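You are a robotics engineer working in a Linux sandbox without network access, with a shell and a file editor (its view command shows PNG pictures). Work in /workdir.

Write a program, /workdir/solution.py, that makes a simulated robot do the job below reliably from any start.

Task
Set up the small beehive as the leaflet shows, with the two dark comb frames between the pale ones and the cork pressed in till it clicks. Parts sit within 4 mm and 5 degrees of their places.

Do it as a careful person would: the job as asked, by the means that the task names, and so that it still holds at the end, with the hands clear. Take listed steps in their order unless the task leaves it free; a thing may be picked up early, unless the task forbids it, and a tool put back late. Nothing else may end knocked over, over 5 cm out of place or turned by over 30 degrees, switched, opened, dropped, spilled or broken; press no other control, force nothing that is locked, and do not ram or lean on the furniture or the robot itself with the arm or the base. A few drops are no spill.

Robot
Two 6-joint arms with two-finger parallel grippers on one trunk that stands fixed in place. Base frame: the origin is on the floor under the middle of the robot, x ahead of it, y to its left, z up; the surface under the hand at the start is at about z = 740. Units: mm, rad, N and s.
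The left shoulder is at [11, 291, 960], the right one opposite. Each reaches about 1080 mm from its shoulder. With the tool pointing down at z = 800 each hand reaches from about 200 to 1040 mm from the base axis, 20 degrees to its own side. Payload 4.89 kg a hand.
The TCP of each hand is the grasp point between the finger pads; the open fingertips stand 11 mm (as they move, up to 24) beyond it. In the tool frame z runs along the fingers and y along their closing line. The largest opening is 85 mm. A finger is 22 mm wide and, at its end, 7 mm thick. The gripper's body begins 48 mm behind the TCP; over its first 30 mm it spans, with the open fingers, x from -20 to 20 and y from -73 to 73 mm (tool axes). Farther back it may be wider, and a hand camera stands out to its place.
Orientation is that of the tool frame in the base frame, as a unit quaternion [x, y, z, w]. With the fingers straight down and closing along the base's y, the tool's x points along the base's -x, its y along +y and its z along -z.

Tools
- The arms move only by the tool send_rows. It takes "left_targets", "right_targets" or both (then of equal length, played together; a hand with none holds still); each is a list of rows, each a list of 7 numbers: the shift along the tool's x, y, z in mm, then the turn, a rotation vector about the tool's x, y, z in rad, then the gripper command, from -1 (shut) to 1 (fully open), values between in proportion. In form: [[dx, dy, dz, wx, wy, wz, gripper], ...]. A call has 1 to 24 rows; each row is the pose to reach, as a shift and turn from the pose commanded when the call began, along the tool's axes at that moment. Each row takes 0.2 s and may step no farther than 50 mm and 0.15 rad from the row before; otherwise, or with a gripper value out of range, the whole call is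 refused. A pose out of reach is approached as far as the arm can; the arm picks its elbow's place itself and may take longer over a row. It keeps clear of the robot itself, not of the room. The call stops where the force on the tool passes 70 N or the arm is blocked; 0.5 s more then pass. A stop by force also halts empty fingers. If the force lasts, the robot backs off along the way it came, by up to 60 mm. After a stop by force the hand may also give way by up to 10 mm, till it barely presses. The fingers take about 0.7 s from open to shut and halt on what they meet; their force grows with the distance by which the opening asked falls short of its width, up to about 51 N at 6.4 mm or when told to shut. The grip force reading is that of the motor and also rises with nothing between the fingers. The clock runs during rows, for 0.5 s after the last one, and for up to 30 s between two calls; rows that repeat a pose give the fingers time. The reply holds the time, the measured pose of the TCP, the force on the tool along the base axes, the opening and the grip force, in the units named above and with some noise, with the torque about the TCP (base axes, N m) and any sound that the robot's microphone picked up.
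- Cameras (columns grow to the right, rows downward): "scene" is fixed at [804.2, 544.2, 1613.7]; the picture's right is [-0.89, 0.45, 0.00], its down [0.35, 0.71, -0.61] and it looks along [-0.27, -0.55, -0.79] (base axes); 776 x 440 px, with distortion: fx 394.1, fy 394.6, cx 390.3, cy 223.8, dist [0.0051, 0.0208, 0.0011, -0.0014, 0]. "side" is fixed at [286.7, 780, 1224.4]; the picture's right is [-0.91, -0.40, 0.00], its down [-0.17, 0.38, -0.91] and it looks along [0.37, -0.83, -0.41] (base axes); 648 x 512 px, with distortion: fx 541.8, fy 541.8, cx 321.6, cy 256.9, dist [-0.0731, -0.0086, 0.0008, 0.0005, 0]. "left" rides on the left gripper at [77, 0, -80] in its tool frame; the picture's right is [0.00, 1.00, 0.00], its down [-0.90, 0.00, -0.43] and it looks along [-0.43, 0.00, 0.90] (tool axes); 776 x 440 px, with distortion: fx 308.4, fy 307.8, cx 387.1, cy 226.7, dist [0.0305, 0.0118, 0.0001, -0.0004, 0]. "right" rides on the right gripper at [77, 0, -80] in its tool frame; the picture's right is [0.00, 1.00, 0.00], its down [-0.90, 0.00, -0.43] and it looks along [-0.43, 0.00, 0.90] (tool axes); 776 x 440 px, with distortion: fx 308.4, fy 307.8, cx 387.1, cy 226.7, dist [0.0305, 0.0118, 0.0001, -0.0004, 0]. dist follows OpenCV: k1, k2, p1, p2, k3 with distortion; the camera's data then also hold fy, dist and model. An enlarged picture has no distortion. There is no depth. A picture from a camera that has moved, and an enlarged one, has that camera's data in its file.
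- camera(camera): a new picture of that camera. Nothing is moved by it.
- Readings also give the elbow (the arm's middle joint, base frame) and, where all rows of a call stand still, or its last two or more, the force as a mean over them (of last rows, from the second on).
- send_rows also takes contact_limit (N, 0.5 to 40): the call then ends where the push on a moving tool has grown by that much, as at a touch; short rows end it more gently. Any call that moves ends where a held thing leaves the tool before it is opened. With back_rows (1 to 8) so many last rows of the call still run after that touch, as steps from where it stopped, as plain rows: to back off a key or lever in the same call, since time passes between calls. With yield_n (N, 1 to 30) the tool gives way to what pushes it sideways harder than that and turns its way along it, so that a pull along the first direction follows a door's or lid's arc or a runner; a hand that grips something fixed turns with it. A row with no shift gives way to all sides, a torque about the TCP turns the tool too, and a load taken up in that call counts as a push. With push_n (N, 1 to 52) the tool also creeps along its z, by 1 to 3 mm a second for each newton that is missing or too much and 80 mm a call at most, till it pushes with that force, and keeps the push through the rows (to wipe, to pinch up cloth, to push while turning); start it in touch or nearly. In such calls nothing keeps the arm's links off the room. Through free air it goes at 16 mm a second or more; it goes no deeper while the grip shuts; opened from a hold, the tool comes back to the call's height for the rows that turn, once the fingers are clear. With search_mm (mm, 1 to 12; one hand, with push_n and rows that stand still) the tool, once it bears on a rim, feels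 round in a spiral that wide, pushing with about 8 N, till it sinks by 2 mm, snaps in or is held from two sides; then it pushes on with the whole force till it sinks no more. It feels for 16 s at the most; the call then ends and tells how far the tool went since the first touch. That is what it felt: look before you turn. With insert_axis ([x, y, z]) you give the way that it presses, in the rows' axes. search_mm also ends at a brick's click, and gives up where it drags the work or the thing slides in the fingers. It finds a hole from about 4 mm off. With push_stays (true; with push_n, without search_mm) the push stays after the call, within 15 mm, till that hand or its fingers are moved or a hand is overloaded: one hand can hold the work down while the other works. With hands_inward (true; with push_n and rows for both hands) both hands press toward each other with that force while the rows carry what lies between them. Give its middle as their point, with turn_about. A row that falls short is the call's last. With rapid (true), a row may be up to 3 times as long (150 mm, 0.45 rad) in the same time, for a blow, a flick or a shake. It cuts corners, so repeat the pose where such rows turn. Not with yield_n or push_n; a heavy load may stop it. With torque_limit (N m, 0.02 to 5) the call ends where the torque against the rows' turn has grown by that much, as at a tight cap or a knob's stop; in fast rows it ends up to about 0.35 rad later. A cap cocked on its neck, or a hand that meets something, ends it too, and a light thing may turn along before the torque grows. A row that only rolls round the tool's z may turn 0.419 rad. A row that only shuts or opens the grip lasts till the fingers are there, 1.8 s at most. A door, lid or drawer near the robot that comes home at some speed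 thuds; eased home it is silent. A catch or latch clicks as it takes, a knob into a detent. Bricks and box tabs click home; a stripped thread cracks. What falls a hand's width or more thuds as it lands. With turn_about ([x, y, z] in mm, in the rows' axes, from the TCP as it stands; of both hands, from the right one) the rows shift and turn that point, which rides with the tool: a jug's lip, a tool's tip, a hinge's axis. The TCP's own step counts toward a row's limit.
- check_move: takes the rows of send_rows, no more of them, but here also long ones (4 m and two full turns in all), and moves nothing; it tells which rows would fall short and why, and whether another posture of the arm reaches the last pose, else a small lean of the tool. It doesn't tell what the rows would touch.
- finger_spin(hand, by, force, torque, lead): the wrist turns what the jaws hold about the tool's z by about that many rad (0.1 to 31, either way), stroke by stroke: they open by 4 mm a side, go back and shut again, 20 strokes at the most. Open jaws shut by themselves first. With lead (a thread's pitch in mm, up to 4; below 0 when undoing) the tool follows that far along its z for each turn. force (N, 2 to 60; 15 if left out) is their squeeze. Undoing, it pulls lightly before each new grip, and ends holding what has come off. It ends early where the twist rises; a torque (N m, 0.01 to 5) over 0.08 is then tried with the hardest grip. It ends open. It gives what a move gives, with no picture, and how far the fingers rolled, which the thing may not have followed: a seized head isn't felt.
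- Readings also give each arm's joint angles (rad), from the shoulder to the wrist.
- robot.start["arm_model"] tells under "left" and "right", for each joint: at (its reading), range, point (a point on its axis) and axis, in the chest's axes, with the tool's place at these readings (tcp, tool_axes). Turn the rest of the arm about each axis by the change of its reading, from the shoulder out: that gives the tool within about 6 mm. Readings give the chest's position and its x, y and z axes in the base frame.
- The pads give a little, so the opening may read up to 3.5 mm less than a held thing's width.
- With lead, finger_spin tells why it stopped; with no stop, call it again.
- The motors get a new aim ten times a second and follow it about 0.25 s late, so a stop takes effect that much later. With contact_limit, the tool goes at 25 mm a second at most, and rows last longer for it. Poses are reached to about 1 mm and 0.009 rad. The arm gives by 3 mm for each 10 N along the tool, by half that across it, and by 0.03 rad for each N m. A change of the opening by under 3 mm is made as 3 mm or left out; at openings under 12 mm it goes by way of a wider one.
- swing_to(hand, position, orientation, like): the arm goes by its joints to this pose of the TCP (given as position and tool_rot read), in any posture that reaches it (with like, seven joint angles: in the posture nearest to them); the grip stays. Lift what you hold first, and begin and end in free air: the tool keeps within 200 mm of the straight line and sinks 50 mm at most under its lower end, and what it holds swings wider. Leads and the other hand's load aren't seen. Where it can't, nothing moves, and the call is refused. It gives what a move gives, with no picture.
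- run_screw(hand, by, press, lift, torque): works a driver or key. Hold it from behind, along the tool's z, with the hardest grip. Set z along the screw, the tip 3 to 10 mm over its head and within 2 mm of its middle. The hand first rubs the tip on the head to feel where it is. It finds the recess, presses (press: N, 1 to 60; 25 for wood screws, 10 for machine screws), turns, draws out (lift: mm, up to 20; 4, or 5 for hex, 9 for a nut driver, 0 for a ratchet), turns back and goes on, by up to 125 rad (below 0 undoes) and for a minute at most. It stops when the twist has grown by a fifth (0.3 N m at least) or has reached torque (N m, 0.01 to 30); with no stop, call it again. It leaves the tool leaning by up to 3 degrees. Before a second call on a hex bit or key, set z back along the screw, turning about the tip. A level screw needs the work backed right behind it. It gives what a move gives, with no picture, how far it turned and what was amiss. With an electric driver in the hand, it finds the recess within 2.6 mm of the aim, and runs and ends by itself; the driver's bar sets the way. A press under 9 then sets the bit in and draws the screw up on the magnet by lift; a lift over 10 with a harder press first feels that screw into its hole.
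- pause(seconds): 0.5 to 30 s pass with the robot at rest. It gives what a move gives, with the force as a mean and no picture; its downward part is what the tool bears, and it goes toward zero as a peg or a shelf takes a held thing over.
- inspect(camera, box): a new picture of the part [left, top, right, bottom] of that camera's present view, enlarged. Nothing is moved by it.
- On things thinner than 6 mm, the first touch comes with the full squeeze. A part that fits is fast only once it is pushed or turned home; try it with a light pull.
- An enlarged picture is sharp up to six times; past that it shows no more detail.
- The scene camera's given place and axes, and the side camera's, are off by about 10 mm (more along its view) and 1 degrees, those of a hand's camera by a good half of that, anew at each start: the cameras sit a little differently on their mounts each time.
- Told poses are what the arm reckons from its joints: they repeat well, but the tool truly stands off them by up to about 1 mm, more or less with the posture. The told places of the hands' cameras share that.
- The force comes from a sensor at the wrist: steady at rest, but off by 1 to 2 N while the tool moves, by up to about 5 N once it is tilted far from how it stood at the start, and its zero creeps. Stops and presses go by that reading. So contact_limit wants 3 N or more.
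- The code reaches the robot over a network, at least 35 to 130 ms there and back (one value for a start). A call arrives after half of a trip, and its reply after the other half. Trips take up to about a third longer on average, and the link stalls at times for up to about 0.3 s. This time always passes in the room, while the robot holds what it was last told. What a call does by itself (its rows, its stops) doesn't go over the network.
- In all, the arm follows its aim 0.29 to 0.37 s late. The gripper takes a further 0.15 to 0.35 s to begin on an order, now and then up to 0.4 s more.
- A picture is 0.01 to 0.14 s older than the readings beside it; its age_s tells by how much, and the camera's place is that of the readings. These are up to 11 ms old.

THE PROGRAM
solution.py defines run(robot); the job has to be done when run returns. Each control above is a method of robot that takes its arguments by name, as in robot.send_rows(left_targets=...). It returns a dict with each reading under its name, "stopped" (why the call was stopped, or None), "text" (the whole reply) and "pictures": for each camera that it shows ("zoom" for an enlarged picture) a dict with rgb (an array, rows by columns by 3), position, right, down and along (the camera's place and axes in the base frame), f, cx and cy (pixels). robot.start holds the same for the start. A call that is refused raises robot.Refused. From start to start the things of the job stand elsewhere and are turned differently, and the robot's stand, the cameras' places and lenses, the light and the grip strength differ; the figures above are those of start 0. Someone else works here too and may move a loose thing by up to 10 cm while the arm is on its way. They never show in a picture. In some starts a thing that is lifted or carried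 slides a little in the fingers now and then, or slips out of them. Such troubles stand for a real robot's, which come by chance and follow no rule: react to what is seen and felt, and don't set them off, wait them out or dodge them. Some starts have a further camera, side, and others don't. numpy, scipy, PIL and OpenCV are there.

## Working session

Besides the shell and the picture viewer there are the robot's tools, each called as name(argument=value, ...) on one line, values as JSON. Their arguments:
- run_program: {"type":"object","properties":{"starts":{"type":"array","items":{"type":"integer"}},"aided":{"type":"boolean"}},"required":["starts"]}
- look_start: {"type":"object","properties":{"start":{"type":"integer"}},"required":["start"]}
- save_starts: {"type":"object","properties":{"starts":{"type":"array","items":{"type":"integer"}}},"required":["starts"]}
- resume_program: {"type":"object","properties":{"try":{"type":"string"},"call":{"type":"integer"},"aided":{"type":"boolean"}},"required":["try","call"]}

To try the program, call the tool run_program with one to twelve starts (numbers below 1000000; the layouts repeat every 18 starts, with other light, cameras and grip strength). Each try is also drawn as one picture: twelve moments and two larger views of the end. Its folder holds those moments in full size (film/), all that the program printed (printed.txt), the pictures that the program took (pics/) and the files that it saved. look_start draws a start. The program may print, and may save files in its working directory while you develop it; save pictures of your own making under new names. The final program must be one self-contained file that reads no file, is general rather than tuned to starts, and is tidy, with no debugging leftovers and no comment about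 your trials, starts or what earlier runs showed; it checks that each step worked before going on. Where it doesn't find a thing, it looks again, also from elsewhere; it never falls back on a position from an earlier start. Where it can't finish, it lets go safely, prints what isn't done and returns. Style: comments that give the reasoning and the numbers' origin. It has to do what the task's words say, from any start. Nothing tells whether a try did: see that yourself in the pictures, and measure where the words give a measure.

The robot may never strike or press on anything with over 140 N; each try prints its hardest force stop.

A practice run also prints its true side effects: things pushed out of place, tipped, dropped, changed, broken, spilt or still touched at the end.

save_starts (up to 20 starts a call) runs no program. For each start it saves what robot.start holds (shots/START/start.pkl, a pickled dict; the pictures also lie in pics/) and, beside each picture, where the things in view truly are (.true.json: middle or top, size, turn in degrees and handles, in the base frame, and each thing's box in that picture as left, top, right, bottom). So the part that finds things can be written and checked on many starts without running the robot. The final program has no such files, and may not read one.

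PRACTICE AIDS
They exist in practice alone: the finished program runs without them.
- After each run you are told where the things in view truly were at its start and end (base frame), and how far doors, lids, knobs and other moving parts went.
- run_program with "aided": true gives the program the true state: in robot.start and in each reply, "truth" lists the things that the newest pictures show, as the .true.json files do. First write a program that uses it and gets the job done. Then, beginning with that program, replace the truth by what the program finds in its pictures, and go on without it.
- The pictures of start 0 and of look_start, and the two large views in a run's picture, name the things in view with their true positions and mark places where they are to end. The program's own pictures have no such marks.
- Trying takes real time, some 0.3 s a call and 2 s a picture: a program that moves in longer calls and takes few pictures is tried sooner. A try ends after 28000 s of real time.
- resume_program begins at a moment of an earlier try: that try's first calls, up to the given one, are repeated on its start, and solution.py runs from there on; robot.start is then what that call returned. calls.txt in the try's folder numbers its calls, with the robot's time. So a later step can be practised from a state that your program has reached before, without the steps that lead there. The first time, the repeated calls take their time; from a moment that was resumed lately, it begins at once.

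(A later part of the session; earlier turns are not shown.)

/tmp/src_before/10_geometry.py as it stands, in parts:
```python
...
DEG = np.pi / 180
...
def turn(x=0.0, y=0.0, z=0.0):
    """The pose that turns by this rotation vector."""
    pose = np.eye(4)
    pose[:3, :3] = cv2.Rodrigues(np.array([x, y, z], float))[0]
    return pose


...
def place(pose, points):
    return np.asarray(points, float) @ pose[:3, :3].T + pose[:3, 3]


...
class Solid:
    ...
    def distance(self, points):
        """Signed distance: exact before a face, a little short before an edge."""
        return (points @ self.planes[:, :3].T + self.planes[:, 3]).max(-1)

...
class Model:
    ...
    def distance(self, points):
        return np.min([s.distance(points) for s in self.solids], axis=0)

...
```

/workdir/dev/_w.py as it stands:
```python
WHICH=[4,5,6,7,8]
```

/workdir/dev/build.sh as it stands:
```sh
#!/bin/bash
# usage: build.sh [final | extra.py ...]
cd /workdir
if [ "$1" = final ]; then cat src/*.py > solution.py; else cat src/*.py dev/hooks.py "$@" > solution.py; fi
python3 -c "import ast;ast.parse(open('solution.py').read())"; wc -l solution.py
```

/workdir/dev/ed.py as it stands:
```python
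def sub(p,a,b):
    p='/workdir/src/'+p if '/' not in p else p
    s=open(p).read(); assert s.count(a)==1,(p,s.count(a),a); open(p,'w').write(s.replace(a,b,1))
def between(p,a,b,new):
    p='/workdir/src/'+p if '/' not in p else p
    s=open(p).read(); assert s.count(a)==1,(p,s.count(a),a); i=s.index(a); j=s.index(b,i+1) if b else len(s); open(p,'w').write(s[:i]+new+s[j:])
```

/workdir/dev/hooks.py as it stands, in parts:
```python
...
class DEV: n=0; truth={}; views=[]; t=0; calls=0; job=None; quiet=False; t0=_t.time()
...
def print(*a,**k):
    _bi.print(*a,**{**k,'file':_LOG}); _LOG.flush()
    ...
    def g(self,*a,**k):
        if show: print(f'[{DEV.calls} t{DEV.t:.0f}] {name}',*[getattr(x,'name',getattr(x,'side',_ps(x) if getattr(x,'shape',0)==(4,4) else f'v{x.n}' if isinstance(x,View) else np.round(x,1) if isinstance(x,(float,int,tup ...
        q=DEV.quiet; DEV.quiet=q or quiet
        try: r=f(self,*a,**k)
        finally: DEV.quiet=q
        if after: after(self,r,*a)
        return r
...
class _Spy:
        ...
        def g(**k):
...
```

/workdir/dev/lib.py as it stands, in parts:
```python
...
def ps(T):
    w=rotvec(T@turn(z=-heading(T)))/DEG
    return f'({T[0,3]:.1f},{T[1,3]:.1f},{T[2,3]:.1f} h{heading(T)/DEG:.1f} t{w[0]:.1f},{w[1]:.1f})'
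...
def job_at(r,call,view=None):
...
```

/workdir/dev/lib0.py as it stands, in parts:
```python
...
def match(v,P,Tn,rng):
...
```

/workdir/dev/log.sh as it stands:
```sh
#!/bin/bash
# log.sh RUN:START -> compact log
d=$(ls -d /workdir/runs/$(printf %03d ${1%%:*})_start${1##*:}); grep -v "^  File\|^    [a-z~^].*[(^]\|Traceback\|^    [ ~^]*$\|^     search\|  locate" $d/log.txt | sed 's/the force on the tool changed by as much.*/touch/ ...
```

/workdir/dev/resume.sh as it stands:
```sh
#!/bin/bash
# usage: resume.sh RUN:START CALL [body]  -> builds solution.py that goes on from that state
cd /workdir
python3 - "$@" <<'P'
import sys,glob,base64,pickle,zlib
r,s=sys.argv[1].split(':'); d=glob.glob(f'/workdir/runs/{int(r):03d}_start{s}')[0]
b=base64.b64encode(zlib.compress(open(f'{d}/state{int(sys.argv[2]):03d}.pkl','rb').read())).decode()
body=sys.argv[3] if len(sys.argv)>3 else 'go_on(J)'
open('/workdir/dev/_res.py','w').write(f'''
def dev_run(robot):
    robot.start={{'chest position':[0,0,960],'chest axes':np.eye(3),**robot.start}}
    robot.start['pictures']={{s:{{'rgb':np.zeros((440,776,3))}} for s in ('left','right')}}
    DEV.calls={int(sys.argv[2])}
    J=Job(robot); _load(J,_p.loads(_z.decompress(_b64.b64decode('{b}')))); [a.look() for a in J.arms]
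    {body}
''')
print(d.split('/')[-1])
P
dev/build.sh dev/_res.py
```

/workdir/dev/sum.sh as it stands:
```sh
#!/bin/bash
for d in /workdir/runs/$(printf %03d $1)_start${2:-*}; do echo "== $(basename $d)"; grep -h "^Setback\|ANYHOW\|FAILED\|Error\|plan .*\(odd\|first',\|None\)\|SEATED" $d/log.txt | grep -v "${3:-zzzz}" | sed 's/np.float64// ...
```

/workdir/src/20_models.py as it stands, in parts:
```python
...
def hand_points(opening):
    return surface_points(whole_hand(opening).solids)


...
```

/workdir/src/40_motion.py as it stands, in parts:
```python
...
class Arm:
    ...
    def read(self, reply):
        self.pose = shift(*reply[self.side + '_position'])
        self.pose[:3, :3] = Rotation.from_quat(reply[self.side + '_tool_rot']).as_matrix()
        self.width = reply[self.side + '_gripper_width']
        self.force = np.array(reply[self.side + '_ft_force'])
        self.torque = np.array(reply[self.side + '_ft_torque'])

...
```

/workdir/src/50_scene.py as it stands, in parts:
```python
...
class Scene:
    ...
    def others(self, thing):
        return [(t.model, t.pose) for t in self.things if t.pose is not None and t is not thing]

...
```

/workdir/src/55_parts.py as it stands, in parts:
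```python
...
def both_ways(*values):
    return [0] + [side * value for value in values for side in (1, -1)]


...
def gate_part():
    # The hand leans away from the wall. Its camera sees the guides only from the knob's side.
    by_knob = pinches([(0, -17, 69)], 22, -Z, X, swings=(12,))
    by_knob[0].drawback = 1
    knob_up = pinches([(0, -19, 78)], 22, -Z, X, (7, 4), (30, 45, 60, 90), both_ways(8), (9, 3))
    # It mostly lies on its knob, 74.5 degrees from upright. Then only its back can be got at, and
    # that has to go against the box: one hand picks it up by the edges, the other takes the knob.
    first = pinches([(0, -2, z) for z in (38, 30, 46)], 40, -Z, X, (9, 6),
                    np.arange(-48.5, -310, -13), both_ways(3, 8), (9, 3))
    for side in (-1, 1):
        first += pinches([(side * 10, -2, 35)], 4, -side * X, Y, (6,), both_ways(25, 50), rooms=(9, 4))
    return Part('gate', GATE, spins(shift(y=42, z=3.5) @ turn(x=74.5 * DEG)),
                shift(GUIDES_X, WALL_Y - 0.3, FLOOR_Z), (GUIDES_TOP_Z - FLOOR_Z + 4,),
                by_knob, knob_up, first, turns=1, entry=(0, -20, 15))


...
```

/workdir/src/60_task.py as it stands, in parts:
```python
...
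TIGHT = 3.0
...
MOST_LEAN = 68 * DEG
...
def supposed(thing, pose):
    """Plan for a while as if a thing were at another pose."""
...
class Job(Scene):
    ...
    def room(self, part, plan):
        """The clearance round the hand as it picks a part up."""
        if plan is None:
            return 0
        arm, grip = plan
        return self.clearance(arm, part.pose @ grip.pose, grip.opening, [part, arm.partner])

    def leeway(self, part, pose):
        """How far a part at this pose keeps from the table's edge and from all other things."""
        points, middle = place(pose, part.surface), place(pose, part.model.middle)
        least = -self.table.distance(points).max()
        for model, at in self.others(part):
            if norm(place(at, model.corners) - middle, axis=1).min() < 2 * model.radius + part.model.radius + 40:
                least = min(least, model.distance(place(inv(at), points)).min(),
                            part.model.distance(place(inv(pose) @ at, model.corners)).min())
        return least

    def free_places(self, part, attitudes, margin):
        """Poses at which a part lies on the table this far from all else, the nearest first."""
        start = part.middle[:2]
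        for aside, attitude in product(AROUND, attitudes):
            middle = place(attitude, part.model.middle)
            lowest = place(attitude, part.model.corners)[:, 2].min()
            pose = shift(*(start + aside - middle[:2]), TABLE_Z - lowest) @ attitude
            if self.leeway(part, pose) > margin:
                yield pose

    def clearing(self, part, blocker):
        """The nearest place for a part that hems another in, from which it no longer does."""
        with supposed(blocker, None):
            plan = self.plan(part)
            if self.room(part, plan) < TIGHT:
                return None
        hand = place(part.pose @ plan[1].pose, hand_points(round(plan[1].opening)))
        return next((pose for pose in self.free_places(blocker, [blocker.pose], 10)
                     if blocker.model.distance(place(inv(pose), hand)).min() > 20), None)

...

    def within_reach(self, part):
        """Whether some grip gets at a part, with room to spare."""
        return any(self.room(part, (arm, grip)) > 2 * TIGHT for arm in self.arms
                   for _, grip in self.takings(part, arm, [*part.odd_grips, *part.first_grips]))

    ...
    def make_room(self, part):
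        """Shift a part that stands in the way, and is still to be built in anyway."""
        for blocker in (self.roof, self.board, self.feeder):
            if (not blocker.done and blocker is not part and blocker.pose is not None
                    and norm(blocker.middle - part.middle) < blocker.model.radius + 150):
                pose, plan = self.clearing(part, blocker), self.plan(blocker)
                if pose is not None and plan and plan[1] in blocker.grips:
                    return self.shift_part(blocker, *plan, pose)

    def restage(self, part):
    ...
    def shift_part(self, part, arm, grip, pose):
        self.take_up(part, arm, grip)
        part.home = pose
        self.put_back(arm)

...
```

View /workdir/pics/a.png

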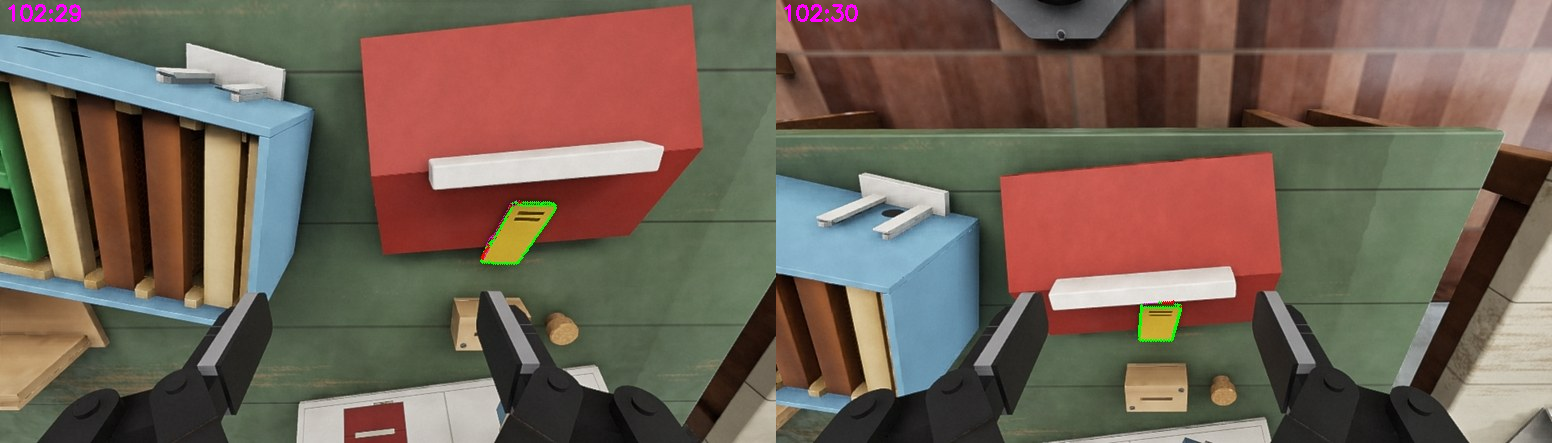

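```bash
cd /workdir && cat > /tmp/e.py <<'E'
exec(open('/workdir/dev/ed.py').read())
T='src/60_task.py'; P='src/55_parts.py'
sub(P,"40, -Z, X, (9, 6),\n","40, -Z, X, (9, 6, 2.5),\n")
between(T,"    def leeway(self","    def free_places(",'''    def leeway(self, part, pose):
        """How far a part at this pose keeps from all other things. Its middle has to lie 60 mm
        farther than that from the table's edge."""
        points, middle = place(pose, part.surface), place(pose, part.model.middle)
        least = -self.table.distance(middle) - 60
        for model, at in self.others(part):
            local = place(inv(at), points)
            if ((local > model.low - 40) & (local < model.high + 40)).all(1).any():
                least = min(least, model.distance(local).min())
            corners = place(inv(pose) @ at, model.corners)
            if norm(corners - part.model.middle, axis=1).min() < part.model.radius + 40:
                least = min(least, part.model.distance(corners).min())
        return least

''')
between(T,"    def clearing(self","    def within_reach(",'''    def settings(self, part, arm, grip, attitude, margin):
        """The free places at which an arm can set a part down with this grip, the nearest first."""
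        attitudes = [turn(z=yaw * DEG) @ attitude for yaw in [*both_ways(30, 60, 90, 120, 150), 180]]
        for pose in self.free_places(part, attitudes, margin):
            with supposed(part, pose):
                reachable = any(self.takings(part, arm, [grip]))
            if reachable:
                yield pose

    def clearing(self, part, blocker):
        """For a part that hems another in: (arm, grip, a pose at which it no longer does)."""
        with supposed(blocker, None):
            plan = self.plan(part)
            if self.room(part, plan) < TIGHT:
                return None
        hand = place(part.pose @ plan[1].pose, hand_points(round(plan[1].opening)))
        taking = self.plan(blocker)
        if taking and taking[1] in blocker.grips:
            for pose in self.settings(blocker, *taking, blocker.pose, 10):
                if blocker.model.distance(place(inv(pose), hand)).min() > 20:
                    return *taking, pose
        return None

    def staging(self, part):
        """For a part that can be picked up but not put in with that grip: (arm, grip, a pose to
        set it down in for a better one). That is its usual rest, or else as it lies."""
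        takings = [(score, arm, grip) for arm in self.arms for score, grip in islice(
            self.takings(part, arm, [*part.grips, *part.odd_grips, *part.first_grips]), 20)]
        for _, arm, grip in sorted(takings, key=lambda taking: -taking[0])[:3]:
            for attitude in (part.rests[0], part.pose):
                if (attitude @ grip.pose)[2, 2] < -np.cos(MOST_LEAN):
                    for pose in islice(self.settings(part, arm, grip, attitude, 20), 0, 60, 4):
                        with supposed(part, pose):
                            if self.room(part, self.plan(part)) > 2 * TIGHT:
                                return arm, grip, pose
        return None

''')
sub(T,'''                pose, plan = self.clearing(part, blocker), self.plan(blocker)
                if pose is not None and plan and plan[1] in blocker.grips:
                    return self.shift_part(blocker, *plan, pose)
''','''                clearing = self.clearing(part, blocker)
                if clearing:
                    self.shift_part(blocker, *clearing)
                    return
''')
E
python3 /tmp/e.py; cat > /tmp/t.py <<'E'
exec(open('/workdir/dev/lib.py').read())
J=job_at('26:102',258); p=J.gate; b=J.roof
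t=time.time(); pl=J.plan(p); print(pl and (pl[0].side,ps(pl[1].pose),J.room(p,pl)),time.time()-t)
p.first_grips=[g for g in p.first_grips if g.drawback<0.16]
c=J.clearing(p,b); print(c and ps(c[2]),time.time()-t)
E
python3 /tmp/t.py; dev/resume.sh 26:102 258; sed -n '255,260p' runs/026_start102/calls.txt | cut -c1-120
```

```text
('left', '(0.0,18.1,38.9 h90.0 t0.0,130.0)', np.float64(3.142520671906368)) 7.0576066970825195
(445.7,362.0,740.2 h64.7 t-0.1,-0.0) 11.167428016662598
026_start102
2338 solution.py
255 548.8 s send_rows
256 548.9 s inspect
257 551.2 s send_rows
258 551.3 s inspect
259 582.9 s send_rows
260 584.6 s send_rows
```

resume_program(try="026_start102", call=258, aided=true)

```text
start 102: the program ran to its end; ended at 838 s after 143 calls; force stops 0; side effects: none; picture: runs/027_start102/film.png
truly, at the start (base frame, mm): hive box middle [494.0, -53.0, 802.0], turned -105.0 degrees; foundation frame middle [660.0, -265.0, 798.0], turned -90.0 degrees; comb frame middle [660.0, -315.0, 798.0], turned -90.0 degrees; comb frame middle [660.0, -415.0, 798.0], turned -90.0 degrees; foundation frame middle [660.0, -365.0, 798.0], turned -90.0 degrees; syrup feeder middle [705.0, 68.0, 790.0], turned -56.0 degrees; entrance gate middle [651.0, 203.0, 744.0], turned 3.0 degrees; crown board middle [482.0, -367.0, 752.0], turned -100.0 degrees; hive roof middle [492.0, 251.0, 786.0], turned 95.0 degrees; cork middle [711.0, 350.0, 753.0], turned 9.0 degrees; leaflet middle [918.0, 233.0, 873.0], turned -80.0 degrees
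truly, at the end (base frame, mm): hive box middle [495.0, -51.0, 802.0], turned -104.0 degrees; foundation frame middle [526.0, 23.0, 806.0], turned -104.0 degrees; comb frame middle [518.0, -13.0, 806.0], turned -104.0 degrees; comb frame middle [508.0, -48.0, 806.0], turned -105.0 degrees; foundation frame middle [500.0, -83.0, 806.0], turned -104.0 degrees; syrup feeder middle [489.0, -126.0, 802.0], turned 76.0 degrees; entrance gate middle [430.0, 10.0, 796.0], turned -104.0 degrees; crown board middle [507.0, -55.0, 868.0], turned -104.0 degrees; hive roof middle [508.0, -54.0, 894.0], turned 76.0 degrees; cork middle [507.0, -55.0, 881.0], turned 61.0 degrees
END calls 401 pics 43 sim 837.7 real 991 cpu 55 missing []
```

```bash
cd /workdir && W=140 dev/sum.sh 27; dev/build.sh; cat > dev/judge.py <<'E'
"""judge.py RUN: compare the true end state of each try with the right one."""
import sys,glob,re,json,os,numpy as np
for d in sorted(glob.glob(f'/workdir/runs/{int(sys.argv[1]):03d}_start*')):
    print(os.path.basename(d),[f for f in os.listdir(d) if not re.match(r'v\d+\.|state\d+',f)])
E
python3 dev/judge.py 27
```

```text
== 027_start102
   plan gate ('left', 'first', '(0.0,18.1,38.9 h90.0 t0.0,130.0)', 40, 58, (0.16), 'lean', 27, 'room', (3.1))
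Setback: the gate is not where it was.
   ANYHOW [3, 4, 5] q0.94 c0.71 a0.1 [608. 308. 745.] tilt 75 ('entrance gate', ([-0.3, -0.2,  0.8]), 75)
   ANYHOW [6, 7, 8] q0.94 c0.66 a0.8 [608. 308. 744.] tilt 75 ('entrance gate', ([-0.2, -0.5,  0.4]), 75)
   plan gate None
   plan gate None
   plan gate ('left', 'first', '(0.0,11.1,49.6 h-90.0 t0.0,-143.3)', 40, 58, (0.05), 'lean', 1, 'room', (16.3))
   plan gate ('left', 'first', '(0.0,11.1,49.6 h-90.0 t0.0,-143.3)', 40, 58, (0.05), 'lean', 1, 'room', (16.3))
   SEATED gate 0.88 164 1.5
   SEATED crown board 1.0 357 0.7
   SEATED roof 0.95 496 1.6
2331 solution.py
027_start102 ['log.txt', 'film', 'calls.txt', 'solution.py', 'printed.txt', 'pics', 'film.png']
```

run_program(starts=[104,105,106,107])

```text
start 104: the program ran to its end; ended at 534 s after 268 calls; force stops 0; side effects: none; picture: runs/028_start104/film.png
truly, at the start (base frame, mm): hive box middle [566.0, 28.0, 802.0], turned -91.0 degrees; foundation frame middle [710.0, -215.0, 798.0], turned -90.0 degrees; comb frame middle [710.0, -265.0, 798.0], turned -90.0 degrees; comb frame middle [710.0, -365.0, 798.0], turned -90.0 degrees; foundation frame middle [710.0, -315.0, 798.0], turned -90.0 degrees; syrup feeder middle [775.0, 133.0, 790.0], turned -176.0 degrees; entrance gate middle [716.0, 193.0, 744.0], turned -175.0 degrees; crown board middle [511.0, -270.0, 752.0], turned -90.0 degrees; hive roof middle [560.0, 290.0, 786.0], turned -90.0 degrees; cork middle [786.0, 432.0, 753.0], turned 55.0 degrees
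truly, at the end (base frame, mm): hive box middle [566.0, 30.0, 802.0], turned -91.0 degrees; foundation frame middle [581.0, 109.0, 806.0], turned -91.0 degrees; comb frame middle [580.0, 73.0, 806.0], turned -91.0 degrees; comb frame middle [578.0, 37.0, 806.0], turned -91.0 degrees; foundation frame middle [578.0, 1.0, 806.0], turned -91.0 degrees; syrup feeder middle [578.0, -44.0, 802.0], turned -91.0 degrees; entrance gate middle [489.0, 74.0, 796.0], turned -90.0 degrees; crown board middle [579.0, 30.0, 868.0], turned -91.0 degrees; hive roof middle [578.0, 30.0, 894.0], turned 89.0 degrees; cork middle [579.0, 30.0, 881.0], turned -3.0 degrees
END calls 268 pics 84 sim 533.7 real 1091 cpu 70 missing []

start 105: the program ran to its end; ended at 612 s after 315 calls; force stops 0; side effects: none; picture: runs/028_start105/film.png
truly, at the start (base frame, mm): hive box middle [579.0, -41.0, 802.0], turned 0.0 degrees; foundation frame middle [610.0, -215.0, 798.0], turned -90.0 degrees; comb frame middle [610.0, -265.0, 798.0], turned -90.0 degrees; comb frame middle [610.0, -365.0, 798.0], turned -90.0 degrees; foundation frame middle [610.0, -315.0, 798.0], turned -90.0 degrees; syrup feeder middle [651.0, 190.0, 790.0], turned 47.0 degrees; entrance gate middle [657.0, 358.0, 766.0], turned 1.0 degrees; crown board middle [438.0, -343.0, 752.0], turned -88.0 degrees; hive roof middle [457.0, 255.0, 786.0], turned -88.0 degrees; cork middle [582.0, 441.0, 753.0], turned 73.0 degrees; leaflet middle [869.0, 244.0, 873.0], turned -80.0 degrees
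truly, at the end (base frame, mm): hive box middle [579.0, -41.0, 802.0], turned 0.0 degrees; foundation frame middle [500.0, -28.0, 806.0], turned 0.0 degrees; comb frame middle [536.0, -28.0, 806.0], turned 0.0 degrees; comb frame middle [572.0, -28.0, 806.0], turned 0.0 degrees; foundation frame middle [608.0, -28.0, 806.0], turned 0.0 degrees; syrup feeder middle [653.0, -28.0, 802.0], turned -179.0 degrees; entrance gate middle [536.0, -119.0, 796.0], turned 0.0 degrees; crown board middle [579.0, -28.0, 868.0], turned 0.0 degrees; hive roof middle [580.0, -28.0, 894.0], turned 0.0 degrees; cork middle [579.0, -28.0, 881.0], turned 23.0 degrees
END calls 315 pics 102 sim 611.9 real 1215 cpu 125 missing []

start 106: the program ran to its end; ended at 542 s after 277 calls; force stops 0; side effects: none; picture: runs/028_start106/film.png
truly, at the start (base frame, mm): hive box middle [606.0, -92.0, 802.0], turned -89.0 degrees; foundation frame middle [710.0, -265.0, 798.0], turned -90.0 degrees; comb frame middle [710.0, -315.0, 798.0], turned -90.0 degrees; comb frame middle [710.0, -415.0, 798.0], turned -90.0 degrees; foundation frame middle [710.0, -365.0, 798.0], turned -90.0 degrees; syrup feeder middle [750.0, 195.0, 790.0], turned -99.0 degrees; entrance gate middle [836.0, -57.0, 744.0], turned -174.0 degrees; crown board middle [533.0, -392.0, 752.0], turned -94.0 degrees; hive roof middle [554.0, 198.0, 786.0], turned -93.0 degrees; cork middle [707.0, 326.0, 753.0], turned 61.0 degrees
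truly, at the end (base frame, mm): hive box middle [606.0, -90.0, 802.0], turned -89.0 degrees; foundation frame middle [618.0, -10.0, 806.0], turned -89.0 degrees; comb frame middle [618.0, -47.0, 806.0], turned -89.0 degrees; comb frame middle [619.0, -83.0, 806.0], turned -89.0 degrees; foundation frame middle [619.0, -119.0, 806.0], turned -89.0 degrees; syrup feeder middle [620.0, -164.0, 802.0], turned -89.0 degrees; entrance gate middle [528.0, -48.0, 796.0], turned -89.0 degrees; crown board middle [619.0, -90.0, 868.0], turned -89.0 degrees; hive roof middle [619.0, -90.0, 894.0], turned -89.0 degrees; cork middle [619.0, -90.0, 881.0], turned 39.0 degrees
END calls 277 pics 89 sim 541.5 real 1078 cpu 89 missing []

start 107: the program ran to its end; ended at 564 s after 283 calls; force stops 0; side effects: none; picture: runs/028_start107/film.png
truly, at the start (base frame, mm): hive box middle [486.0, -97.0, 802.0], turned 15.0 degrees; foundation frame middle [610.0, -265.0, 798.0], turned -90.0 degrees; comb frame middle [610.0, -315.0, 798.0], turned -90.0 degrees; comb frame middle [610.0, -415.0, 798.0], turned -90.0 degrees; foundation frame middle [610.0, -365.0, 798.0], turned -90.0 degrees; syrup feeder middle [643.0, 179.0, 790.0], turned 101.0 degrees; entrance gate middle [684.0, 92.0, 744.0], turned 12.0 degrees; crown board middle [434.0, -352.0, 752.0], turned -91.0 degrees; hive roof middle [460.0, 226.0, 786.0], turned -90.0 degrees; cork middle [659.0, 395.0, 753.0], turned 51.0 degrees; leaflet middle [857.0, 193.0, 873.0], turned -82.0 degrees
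truly, at the end (base frame, mm): hive box middle [481.0, -96.0, 802.0], turned 13.0 degrees; foundation frame middle [402.0, -101.0, 806.0], turned 13.0 degrees; comb frame middle [437.0, -94.0, 806.0], turned 13.0 degrees; comb frame middle [472.0, -85.0, 806.0], turned 13.0 degrees; foundation frame middle [507.0, -78.0, 806.0], turned 13.0 degrees; syrup feeder middle [552.0, -67.0, 802.0], turned 13.0 degrees; entrance gate middle [456.0, -181.0, 796.0], turned 13.0 degrees; crown board middle [478.0, -84.0, 868.0], turned 12.0 degrees; hive roof middle [478.0, -83.0, 894.0], turned 13.0 degrees; cork middle [478.0, -84.0, 881.0], turned 5.0 degrees
END calls 283 pics 91 sim 563.5 real 1205 cpu 86 missing []
```

```bash
cd /workdir; W=140 dev/sum.sh 28 '*' SEATED; grep -h SEATED runs/028*/log.txt | awk '{print $(NF-2),$(NF-1),$NF,$2,$3}' | sort -k3 -n | tail -5;  grep -h SEATED runs/028*/log.txt | awk '{print $(NF-2),$(NF-1),$NF,$2,$3}' | sort -n | head -5; dev/log.sh 28:107 150 | grep "BOX\|put_in\|fetch" | awk '/BOX/{k=$8; sub(/.*\(/,"",k); split(k,a,","); if ((a[1]-px)^2+(a[2]-py)^2>2.5) {print; px=a[1]; py=a[2]}; next} {print}' | tail -32
```

```text
== 028_start104
Setback: the first pale frame slipped out of the fingers.
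   plan gate ('left', 'first', '(0.0,11.1,41.6 h-90.0 t0.0,-143.3)', 40, 58, (0.0), 'lean', 0, 'room', (17.3))
== 028_start105
   ANYHOW [0, 1, 2, 3, 4, 5, 6, 7, 8, 9] q0.92 c0.92 a0.1 [657. 358. 766.] tilt 45 None
   ANYHOW [11, 12, 13] q0.98 c0.98 a0.5 [658. 358. 766.] tilt 45 None
Setback: the first dark frame slipped out of the fingers.
   ANYHOW [32, 33, 34] q0.83 c0.63 a0.2 [ 609. -266.  798.] tilt 1 None
   ANYHOW [35, 36, 37] q0.67 c0.42 a0.7 [ 610. -266.  798.] tilt 1 None
Setback: the second dark frame slipped out of the fingers.
   ANYHOW [49, 50, 51] q0.79 c0.60 a0.4 [ 608. -359.  798.] tilt 1 None
   ANYHOW [52, 53, 54] q0.71 c0.40 a0.4 [ 608. -359.  799.] tilt 0 None
   plan gate ('left', 'first', '(0.0,10.0,36.5 h-90.0 t0.0,-154.7)', 40, 58, (0.05), 'lean', 17, 'room', (10.3))
== 028_start106
   plan gate ('right', 'first', '(0.0,11.1,41.6 h-90.0 t0.0,-143.3)', 40, 58, (0.0), 'lean', 0, 'room', 40)
Setback: the roof is not where it was.
   ANYHOW [76, 77, 78] q0.89 c0.86 a0.1 [579. 245. 787.] tilt 1 None
   ANYHOW [79, 80, 81] q0.81 c0.79 a0.3 [579. 245. 787.] tilt 1 None
== 028_start107
Setback: the second dark frame slipped out of the fingers.
   ANYHOW [38, 39, 40] q0.77 c0.57 a0.9 [ 610. -417.  797.] tilt 0 None
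   ANYHOW [41, 42, 43] q0.77 c0.46 a0.4 [ 610. -418.  798.] tilt 1 None
   plan gate ('left', 'first', '(0.0,11.1,41.6 h90.0 t0.0,143.3)', 40, 58, (0.0), 'lean', 0, 'room', 40)
0.86 189 1.6 first dark
0.92 233 1.6 second pale
0.88 192 1.8 second dark
0.9 224 2.0 feeder 0.9
0.82 179 2.2 first pale
0.71 174 0.4 second dark
0.73 206 0.6 second pale
0.74 209 0.7 first pale
0.78 171 1.0 second dark
0.82 179 2.2 first pale
[25 t64] fetch first pale frame
[34 t98] put_in right
[50 t126] fetch second pale frame
[59 t141] put_in right
[74 t170] fetch first dark frame
[83 t185] put_in right
[102 t218] fetch second dark frame
[125 t262] fetch second dark frame
[134 t281] put_in right
[149 t309] fetch feeder
[159 t328] put_in left
[174 t355] fetch gate
[195 t395] put_in right
[207 t418] fetch crown board
[216 t433] put_in right
[229 t454] fetch cork
[239 t473] put_in left
     v82 BOX q1.00 n104 c0.83 moved 3.5mm 1.9deg (478.7,-84.0,740.2 h12.7 t-0.2,-0.1)
     v83 BOX q1.00 n176 c0.88 moved 0.4mm 0.1deg (478.8,-83.9,739.9 h12.6 t-0.2,-0.0)
[257 t519] fetch roof
[266 t532] put_in left
```

```bash
cd /workdir && dev/log.sh 28:107 200 | awk '/put_in left/{n++} n==2' | sed -n 1,60p | grep -v "CORK q" | cut -c1-200
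```

```text
[239 t473] put_in left
[239 t473] bring left
[239 t473] go left (482.2,-85.7,945.7 h149.6 t155.2,-90.9)
     grasp [-0.01  0.6  31.61] axis tilt [ 0.7  -0.16] width 33.6  vs seat [-1.74 -0.72 45.47] [ 0.22  0.17 -0.02]
     v80 BOX q1.00 n95 c0.75 moved 0.3mm 0.2deg (481.8,-85.2,739.9 h14.6 t-0.2,-0.0)
[242 t479] go left (481.8,-85.3,945.6 h149.7 t155.2,-90.6)
[242 t479] lower left 16 0
[242 t479] line_up left 16 [0 0]
     grasp [ 0.13  0.67 31.25] axis tilt [ 0.66 -0.22] width 33.6  vs seat [-1.31  0.13 16.01] [ 0.15  0.11 -0.12]
     v81 BOX q1.00 n83 c0.66 moved 0.2mm 0.1deg (482.0,-85.2,739.9 h14.6 t-0.2,-0.2)
     #245 left {'cl': 5} rows 8 asked [-0.36  0.09 11.02] at [481.3, -85.3, 910.3] F [0.2, 0.5, 0.4] T [-0.05, 0.05, 0.0] w 33.6 STOP stopped in row 7 (left hand): touch
     #246 left {'push_n': 10, 'search_mm': 3} rows 3 asked [ 0.  0. -0.] at [478.0, -83.7, 903.8] F [-1.7, -6.8, 10.0] T [-0.01, 0.02, 0.15] w 33.6   
   lowered cork 4.7
[247 t503] press_cork left
     #250 left {'cl': 5} rows 13 asked [ 0.  0. 18.] at [479.0, -81.1, 919.3] F [0.4, 0.6, 1.4] T [-0.09, 0.05, 0.01] w 0.0 STOP stopped in row 7 (left hand): touch
     #251 left {'push_n': 15} rows 6 asked [0. 0. 0.] at [479.1, -81.0, 918.9] F [0.2, 0.5, 14.3] T [-0.07, 0.06, 0.01] w 0.0   
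     #252 left {'push_n': 28} rows 6 asked [0. 0. 0.] at [478.8, -81.0, 917.9] F [-4.0, 5.2, 28.6] T [0.05, 0.15, 0.0] w 0.0   ['heard: snap']
     #253 left {'push_n': 1} rows 8 asked [0. 0. 0.] at [478.9, -81.0, 918.2] F [0.5, 0.4, 0.8] T [-0.06, 0.05, 0.01] w 0.0   
[254 t517] check_seated left cork
[255 t517] go left (519.8,-11.3,1027.0 h149.7 t155.4,-90.7)
     v82 BOX q1.00 n104 c0.83 moved 3.5mm 1.9deg (478.7,-84.0,740.2 h12.7 t-0.2,-0.1)
     v83 BOX q1.00 n176 c0.88 moved 0.4mm 0.1deg (478.8,-83.9,739.9 h12.6 t-0.2,-0.0)
[257 t519] fetch roof
   plan roof ('left', 'plain', '(0.0,0.0,94.4 h0.0 t180.0,0.0)', 18, 36, np.float64(0.0), 'lean', 0, 'room', 40)
[257 t519] close_in left roof 
[257 t519] approach left roof  
[257 t519] go left (460.2,225.4,944.9 h89.8 t0.5,180.0)
     v84 ROOF q0.94 n209 c0.72 moved 0.7mm 0.1deg (460.2,225.3,741.2 h89.8 t-0.1,0.0)
     v85 ROOF q0.91 n182 c0.63 moved 0.5mm 0.1deg (460.3,224.9,741.3 h89.8 t-0.2,0.0)
     v85 ROOF q0.91 n181 c0.63 moved 0.5mm 0.1deg (460.3,224.9,741.3 h89.8 t-0.2,0.0)
     v85 ROOF q0.91 n181 c0.63 moved 0.5mm 0.1deg (460.3,224.9,741.3 h89.8 t-0.2,0.0)
     v85 ROOF q0.91 n181 c0.63 moved 0.4mm 0.1deg (460.3,224.9,741.3 h89.8 t-0.2,0.0)
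     #263 left {'cl': 6} rows 7 asked [-0.08 -0.16 27.89] at [460.5, 224.9, 835.5] F [0.4, 0.1, 0.1] T [-0.01, 0.07, 0.01] w 36.1   
     v86 ROOF q0.97 n124 c0.44 moved 0.7mm 0.1deg (460.8,225.0,790.7 h89.9 t-0.1,0.1)
     grasp [ 0.26  0.45 94.15] axis tilt [-0.18 -0.  ] width 17.9
```

```bash
cd /workdir && echo "WHICH=[0,1,2,3]" > dev/_w.py; dev/build.sh dev/_w.py dev/drops.py
```

```text
2363 solution.py
```

run_program(starts=[2,3,4,6], aided=true)

```text
start 2: the program ran to its end; ended at 562 s after 261 calls; force stops 0; side effects: none; picture: runs/029_start2/film.png
truly, at the start (base frame, mm): hive box middle [662.0, -6.0, 802.0], turned 2.0 degrees; foundation frame middle [760.0, -165.0, 798.0], turned -90.0 degrees; comb frame middle [760.0, -215.0, 798.0], turned -90.0 degrees; comb frame middle [760.0, -315.0, 798.0], turned -90.0 degrees; foundation frame middle [760.0, -265.0, 798.0], turned -90.0 degrees; syrup feeder middle [805.0, 206.0, 790.0], turned -76.0 degrees; entrance gate middle [870.0, -14.0, 744.0], turned -56.0 degrees; crown board middle [597.0, -259.0, 752.0], turned -92.0 degrees; hive roof middle [610.0, 365.0, 786.0], turned -94.0 degrees; cork middle [772.0, 466.0, 753.0], turned -52.0 degrees
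truly, at the end (base frame, mm): hive box middle [659.0, -6.0, 802.0], turned 2.0 degrees; foundation frame middle [579.0, 3.0, 806.0], turned -178.0 degrees; comb frame middle [616.0, 5.0, 806.0], turned 2.0 degrees; comb frame middle [523.0, 156.0, 786.0], turned 85.0 degrees; foundation frame middle [687.0, 8.0, 806.0], turned 2.0 degrees; syrup feeder middle [805.0, 206.0, 790.0], turned -76.0 degrees; entrance gate middle [881.0, -3.0, 744.0], turned -50.0 degrees; crown board middle [597.0, -259.0, 752.0], turned -92.0 degrees; hive roof middle [610.0, 365.0, 786.0], turned -94.0 degrees; cork middle [772.0, 466.0, 753.0], turned -52.0 degrees
FAILED second dark frame
END calls 261 pics 85 sim 562.4 real 1065 cpu 145 missing []

start 3: the program ran to its end; ended at 568 s after 264 calls; force stops 0; side effects: none; picture: runs/029_start3/film.png
truly, at the start (base frame, mm): hive box middle [481.0, -14.0, 802.0], turned -96.0 degrees; foundation frame middle [610.0, -215.0, 798.0], turned -90.0 degrees; comb frame middle [610.0, -265.0, 798.0], turned -90.0 degrees; comb frame middle [610.0, -365.0, 798.0], turned -90.0 degrees; foundation frame middle [610.0, -315.0, 798.0], turned -90.0 degrees; syrup feeder middle [694.0, 131.0, 790.0], turned -178.0 degrees; entrance gate middle [490.0, 200.0, 744.0], turned -174.0 degrees; crown board middle [427.0, -273.0, 752.0], turned -85.0 degrees; hive roof middle [464.0, 374.0, 786.0], turned 1.0 degrees; cork middle [677.0, 382.0, 753.0], turned -177.0 degrees; leaflet middle [870.0, 275.0, 873.0], turned -80.0 degrees
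truly, at the end (base frame, mm): hive box middle [482.0, -11.0, 802.0], turned -96.0 degrees; foundation frame middle [502.0, 67.0, 806.0], turned -96.0 degrees; comb frame middle [499.0, 30.0, 806.0], turned -96.0 degrees; comb frame middle [495.0, -5.0, 806.0], turned 84.0 degrees; foundation frame middle [491.0, -41.0, 806.0], turned -96.0 degrees; syrup feeder middle [694.0, 131.0, 790.0], turned -178.0 degrees; entrance gate middle [490.0, 200.0, 744.0], turned -174.0 degrees; crown board middle [427.0, -273.0, 752.0], turned -85.0 degrees; hive roof middle [464.0, 374.0, 786.0], turned 1.0 degrees; cork middle [677.0, 382.0, 753.0], turned -177.0 degrees
END calls 264 pics 87 sim 568.0 real 1108 cpu 142 missing []

start 4: the program ran to its end; ended at 630 s after 307 calls; force stops 0; side effects: none; picture: runs/029_start4/film.png
truly, at the start (base frame, mm): hive box middle [619.0, 36.0, 802.0], turned 28.0 degrees; foundation frame middle [760.0, -215.0, 798.0], turned -90.0 degrees; comb frame middle [760.0, -265.0, 798.0], turned -90.0 degrees; comb frame middle [760.0, -365.0, 798.0], turned -90.0 degrees; foundation frame middle [760.0, -315.0, 798.0], turned -90.0 degrees; syrup feeder middle [820.0, -143.0, 790.0], turned -90.0 degrees; entrance gate middle [849.0, 481.0, 744.0], turned -173.0 degrees; crown board middle [588.0, -283.0, 752.0], turned -91.0 degrees; hive roof middle [627.0, 388.0, 786.0], turned 83.0 degrees; cork middle [778.0, 388.0, 753.0], turned 59.0 degrees
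truly, at the end (base frame, mm): hive box middle [619.0, 28.0, 802.0], turned 30.0 degrees; foundation frame middle [545.0, -1.0, 806.0], turned 30.0 degrees; comb frame middle [576.0, 18.0, 806.0], turned -150.0 degrees; comb frame middle [763.0, -234.0, 845.0], turned -105.0 degrees; foundation frame middle [638.0, 54.0, 806.0], turned 30.0 degrees; syrup feeder middle [820.0, -139.0, 790.0], turned -91.0 degrees; entrance gate middle [849.0, 481.0, 744.0], turned -173.0 degrees; crown board middle [588.0, -283.0, 752.0], turned -91.0 degrees; hive roof middle [627.0, 388.0, 786.0], turned 83.0 degrees; cork middle [778.0, 388.0, 753.0], turned 59.0 degrees
FAILED second dark frame
END calls 307 pics 107 sim 630.3 real 1244 cpu 166 missing []

start 6: the program ran to its end; ended at 524 s after 245 calls; force stops 0; side effects: none; picture: runs/029_start6/film.png
truly, at the start (base frame, mm): hive box middle [561.0, -39.0, 802.0], turned 180.0 degrees; foundation frame middle [660.0, -215.0, 798.0], turned -90.0 degrees; comb frame middle [660.0, -265.0, 798.0], turned -90.0 degrees; comb frame middle [660.0, -365.0, 798.0], turned -90.0 degrees; foundation frame middle [660.0, -315.0, 798.0], turned -90.0 degrees; syrup feeder middle [587.0, 144.0, 790.0], turned -28.0 degrees; entrance gate middle [456.0, 117.0, 744.0], turned -165.0 degrees; crown board middle [490.0, -281.0, 752.0], turned -89.0 degrees; hive roof middle [527.0, 354.0, 786.0], turned -8.0 degrees; cork middle [661.0, 509.0, 753.0], turned 80.0 degrees
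truly, at the end (base frame, mm): hive box middle [563.0, -38.0, 802.0], turned 180.0 degrees; foundation frame middle [642.0, -51.0, 806.0], turned 0.0 degrees; comb frame middle [606.0, -52.0, 806.0], turned 0.0 degrees; comb frame middle [570.0, -51.0, 806.0], turned 180.0 degrees; foundation frame middle [534.0, -51.0, 806.0], turned 0.0 degrees; syrup feeder middle [587.0, 144.0, 790.0], turned -28.0 degrees; entrance gate middle [456.0, 117.0, 744.0], turned -165.0 degrees; crown board middle [490.0, -281.0, 752.0], turned -89.0 degrees; hive roof middle [527.0, 354.0, 786.0], turned -8.0 degrees; cork middle [661.0, 509.0, 753.0], turned 80.0 degrees
END calls 245 pics 84 sim 523.6 real 1001 cpu 131 missing []
```

```bash
cd /workdir && W=135 dev/sum.sh 29 '*' SEATED
```

```text
== 029_start2
Setback: TEST DROP first pale frame at [ 719. -126.  946.].
   ANYHOW [14, 15, 16] q0.90 c0.55 a0.7 [ 909. -101.  751.] tilt 89 ('foundation frame', ([-0.1, -0.2, -0.2]), 89)
   ANYHOW [17, 18] q0.86 c0.72 a0.9 [ 909. -102.  750.] tilt 89 ('foundation frame', ([-0.2, -0.5, -1.3]), 89)
   plan first pale frame ('right', 'first', '(21.1,-79.7,86.0 h-110.0 t-30.8,-84.6)', 12, 30, (0.12), 'lean', 20, 'room', (5.8))
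Setback: TEST DROP second pale frame at [ 760. -266.  923.].
   ANYHOW [34, 35, 36] q0.87 c0.53 a1.0 [ 760. -264.  798.] tilt 0 ('foundation frame', ([ 0.3, -0.1, -0.3]), 0)
   ANYHOW [37, 38, 39] q0.90 c0.50 a0.9 [ 760. -266.  798.] tilt 3 ('foundation frame', ([ 0.2, -2.5,  0.4]), 0)
Setback: TEST DROP first dark frame at [ 761. -215.  923.].
   ANYHOW [51, 52, 53] q0.73 c0.54 a1.9 [ 761. -218.  798.] tilt 1 ('comb frame', ([-0.8, -0.6, -0.3]), 0)
   ANYHOW [54, 55, 56] q0.64 c0.40 a1.3 [ 761. -218.  798.] tilt 1 ('comb frame', ([-1.3, -0.8, -0. ]), 0)
Setback: TEST DROP second dark frame at [ 718. -191.  947.].
   ANYHOW [68, 69, 70] q0.68 c0.66 a0.3 [ 726. -116.  790.] tilt 162 ('comb frame', ([ 0.6,  0.4, -0.3]), 163)
   ANYHOW [71, 72, 73] q0.66 c0.49 a0.1 [ 726. -115.  790.] tilt 162 ('comb frame', ([ 0.7,  0.6, -0.2]), 163)
   plan second dark frame ('right', 'first', '(0.0,-26.8,-4.8 h90.0 t35.0,0.0)', 19, 37, (0.22), 'lean', 37, 'room', (15.2))
Setback: the second dark frame does not sit in the fingers as it did.
Setback: the second dark frame slipped out of the fingers.
   ANYHOW [77, 78, 79] q0.86 c0.86 a1.9 [523. 160. 784.] tilt 180 ('comb frame', ([-0.7, -0. , -1.8]), 180)
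   ANYHOW [80, 81, 82] q0.86 c0.76 a1.6 [524. 160. 785.] tilt 180 ('comb frame', ([-0.4,  0.3, -1. ]), 180)
   plan second dark frame ('left', 'first', '(0.0,8.2,-4.8 h90.0 t35.0,0.0)', 19, 37, (0.0), 'lean', 35, 'room', (32.2))
Setback: the second dark frame slipped out of the fingers.
FAILED second dark frame
== 029_start3
Setback: TEST DROP first pale frame at [528.  -6. 948.].
   ANYHOW [14, 15, 16] q0.69 c0.59 a0.5 [499. -62. 817.] tilt 81 ('foundation frame', ([ 0.3,  0.3, -0.9]), 81)
   ANYHOW [17, 18, 19] q0.70 c0.50 a0.4 [499. -61. 817.] tilt 81 ('foundation frame', ([ 0.1,  0.6, -0.7]), 81)
   plan first pale frame ('right', 'first', '(13.4,83.2,86.0 h-50.0 t57.9,-68.9)', 12, 30, (0.0), 'lean', 32, 'room', (35.8))
Setback: TEST DROP second pale frame at [ 610. -316.  923.].
   ANYHOW [33, 34, 35] q0.82 c0.59 a1.6 [ 610. -315.  798.] tilt 1 ('foundation frame', ([-0.7,  1.3, -0. ]), 0)
   ANYHOW [36, 37, 38] q0.90 c0.47 a0.5 [ 609. -315.  798.] tilt 1 ('foundation frame', ([-2.1,  1.4,  0.1]), 0)
Setback: TEST DROP first dark frame at [499.  28. 949.].
   ANYHOW [53, 54, 55] q0.45 c0.39 a0.2 [509. -12. 873.] tilt 42 ('comb frame', ([ 0.4, -0.3, -1.1]), 42)
   ANYHOW [56, 57, 58] q0.81 c0.69 a0.5 [509. -11. 873.] tilt 42 ('comb frame', ([ 0. ,  0.6, -0.7]), 42)
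Setback: TEST DROP second dark frame at [518. -78. 947.].
   ANYHOW [70, 71, 72] q0.76 c0.65 a0.9 [ 669. -138.  754.] tilt 84 ('comb frame', ([ 1.1,  0.3, -1.2]), 84)
   ANYHOW [73, 74, 75] q0.69 c0.57 a0.3 [ 668. -138.  755.] tilt 83 ('comb frame', ([ 0.4,  0.3, -0.1]), 84)
   plan second dark frame ('right', 'first', '(-16.4,78.0,86.0 h-110.0 t30.8,84.6)', 12, 30, (0.0), 'lean', 21, 'room', (30.1))
== 029_start4
Setback: TEST DROP first pale frame at [ 721. -175.  947.].
   ANYHOW [14, 15, 16] q0.92 c0.64 a1.7 [ 754. -214.  798.] tilt 3 ('foundation frame', ([-0.5, -0.8,  1.6]), 2)
   ANYHOW [17, 18, 19] q0.80 c0.54 a1.8 [ 754. -214.  797.] tilt 3 ('foundation frame', ([-0.3, -0.9,  1. ]), 2)
Setback: the first pale frame slipped out of the fingers.
Setback: TEST DROP second pale frame at [ 759. -315.  923.].
   ANYHOW [30, 31, 32] q0.75 c0.52 a0.8 [ 760. -320.  798.] tilt 4 ('foundation frame', ([ 2.4, -2.9,  0.1]), 0)
   ANYHOW [33, 34, 35] q0.82 c0.46 a0.9 [ 757. -319.  798.] tilt 3 ('foundation frame', ([-0.6, -1.9,  0.4]), 0)
Setback: TEST DROP first dark frame at [ 760. -266.  891.].
   ANYHOW [46, 47, 48] q0.74 c0.58 a1.1 [ 761. -264.  798.] tilt 1 ('comb frame', ([-1.3,  0.6,  0.3]), 0)
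   ANYHOW [49, 50, 51] q0.70 c0.44 a1.2 [ 761. -264.  798.] tilt 1 ('comb frame', ([-1.1,  1.2, -0.1]), 0)
Setback: the first dark frame catches 24 mm above its seat.
Setback: TEST DROP second dark frame at [ 677. -153.  947.].
   ANYHOW [83, 84, 85] q0.55 c0.54 a1.1 [ 763. -233.  846.] tilt 32 ('comb frame', ([-0.1,  0.3,  0.9]), 32)
   ANYHOW [86, 87, 88] q0.63 c0.62 a2.2 [ 762. -233.  845.] tilt 32 ('comb frame', ([-0.9,  0.2,  0.1]), 32)
   plan second dark frame ('right', 'first', '(0.0,61.2,51.0 h90.0 t0.0,169.1)', 19, 37, (0.0), 'lean', 13, 'room', (17.1))
Setback: the grip on the second dark frame is 21 mm wide.
   ANYHOW [91, 92, 93] q0.69 c0.68 a1.7 [ 762. -233.  845.] tilt 32 ('comb frame', ([-0.6,  0.7, -0.3]), 32)
   ANYHOW [94, 95, 96] q0.66 c0.65 a1.8 [ 762. -233.  845.] tilt 32 ('comb frame', ([-0.7,  0.7, -0.1]), 32)
   plan second dark frame ('right', 'first', '(0.0,61.2,51.0 h90.0 t0.0,169.1)', 19, 37, (0.0), 'lean', 13, 'room', (17.4))
Setback: the grip on the second dark frame is 22 mm wide.
   ANYHOW [99, 100, 101] q0.68 c0.66 a1.8 [ 762. -233.  845.] tilt 32 ('comb frame', ([-0.6,  0.5, -0.1]), 32)
   ANYHOW [102, 103, 104] q0.64 c0.63 a1.8 [ 762. -233.  845.] tilt 32 ('comb frame', ([-0.7,  0.6, -0.4]), 32)
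   plan second dark frame ('right', 'first', '(0.0,61.2,51.0 h90.0 t0.0,169.1)', 19, 37, (0.0), 'lean', 13, 'room', (17.4))
Setback: the grip on the second dark frame is 22 mm wide.
FAILED second dark frame
== 029_start6
Setback: TEST DROP first pale frame at [ 646. -103.  948.].
   ANYHOW [14, 15, 16] q0.62 c0.48 a0.4 [ 647. -113.  910.] tilt 0 ('foundation frame', ([-0.7,  0.9, -0.1]), 0)
   ANYHOW [17, 18, 19] q0.70 c0.64 a0.0 [ 648. -113.  910.] tilt 0 ('foundation frame', ([-0.4,  0.8,  0.3]), 0)
Setback: TEST DROP second pale frame at [ 659. -316.  924.].
   ANYHOW [30, 31, 32] q0.68 c0.49 a0.9 [ 659. -315.  798.] tilt 3 ('foundation frame', ([-0.6,  1.5,  0.2]), 0)
   ANYHOW [33, 34, 35] q0.82 c0.40 a0.7 [ 659. -315.  798.] tilt 2 ('foundation frame', ([-1.1,  1.4,  0.5]), 0)
Setback: TEST DROP first dark frame at [ 660. -266.  923.].
   ANYHOW [47, 48, 49] q0.70 c0.55 a1.1 [ 661. -271.  798.] tilt 1 ('comb frame', ([-0.1, -0.9,  0.3]), 0)
   ANYHOW [50, 51, 52] q0.56 c0.35 a1.1 [ 661. -270.  798.] tilt 1 ('comb frame', ([-0.1, -0. ,  0. ]), 0)
Setback: TEST DROP second dark frame at [ 603. -172.  947.].
   ANYHOW [65, 66, 67] q0.69 c0.43 a0.1 [ 662. -179.  757.] tilt 94 ('comb frame', ([ 0.8,  1.5, -1.2]), 90)
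   ANYHOW [68, 69, 70] q0.54 c0.46 a1.2 [ 661. -180.  757.] tilt 91 ('comb frame', ([-0.2,  0.5, -0.7]), 90)
   plan second dark frame ('right', 'first', '(20.8,79.6,89.9 h-70.0 t34.2,-94.0)', 12, 30, (0.62), 'lean', 22, 'room', (9.7))
```

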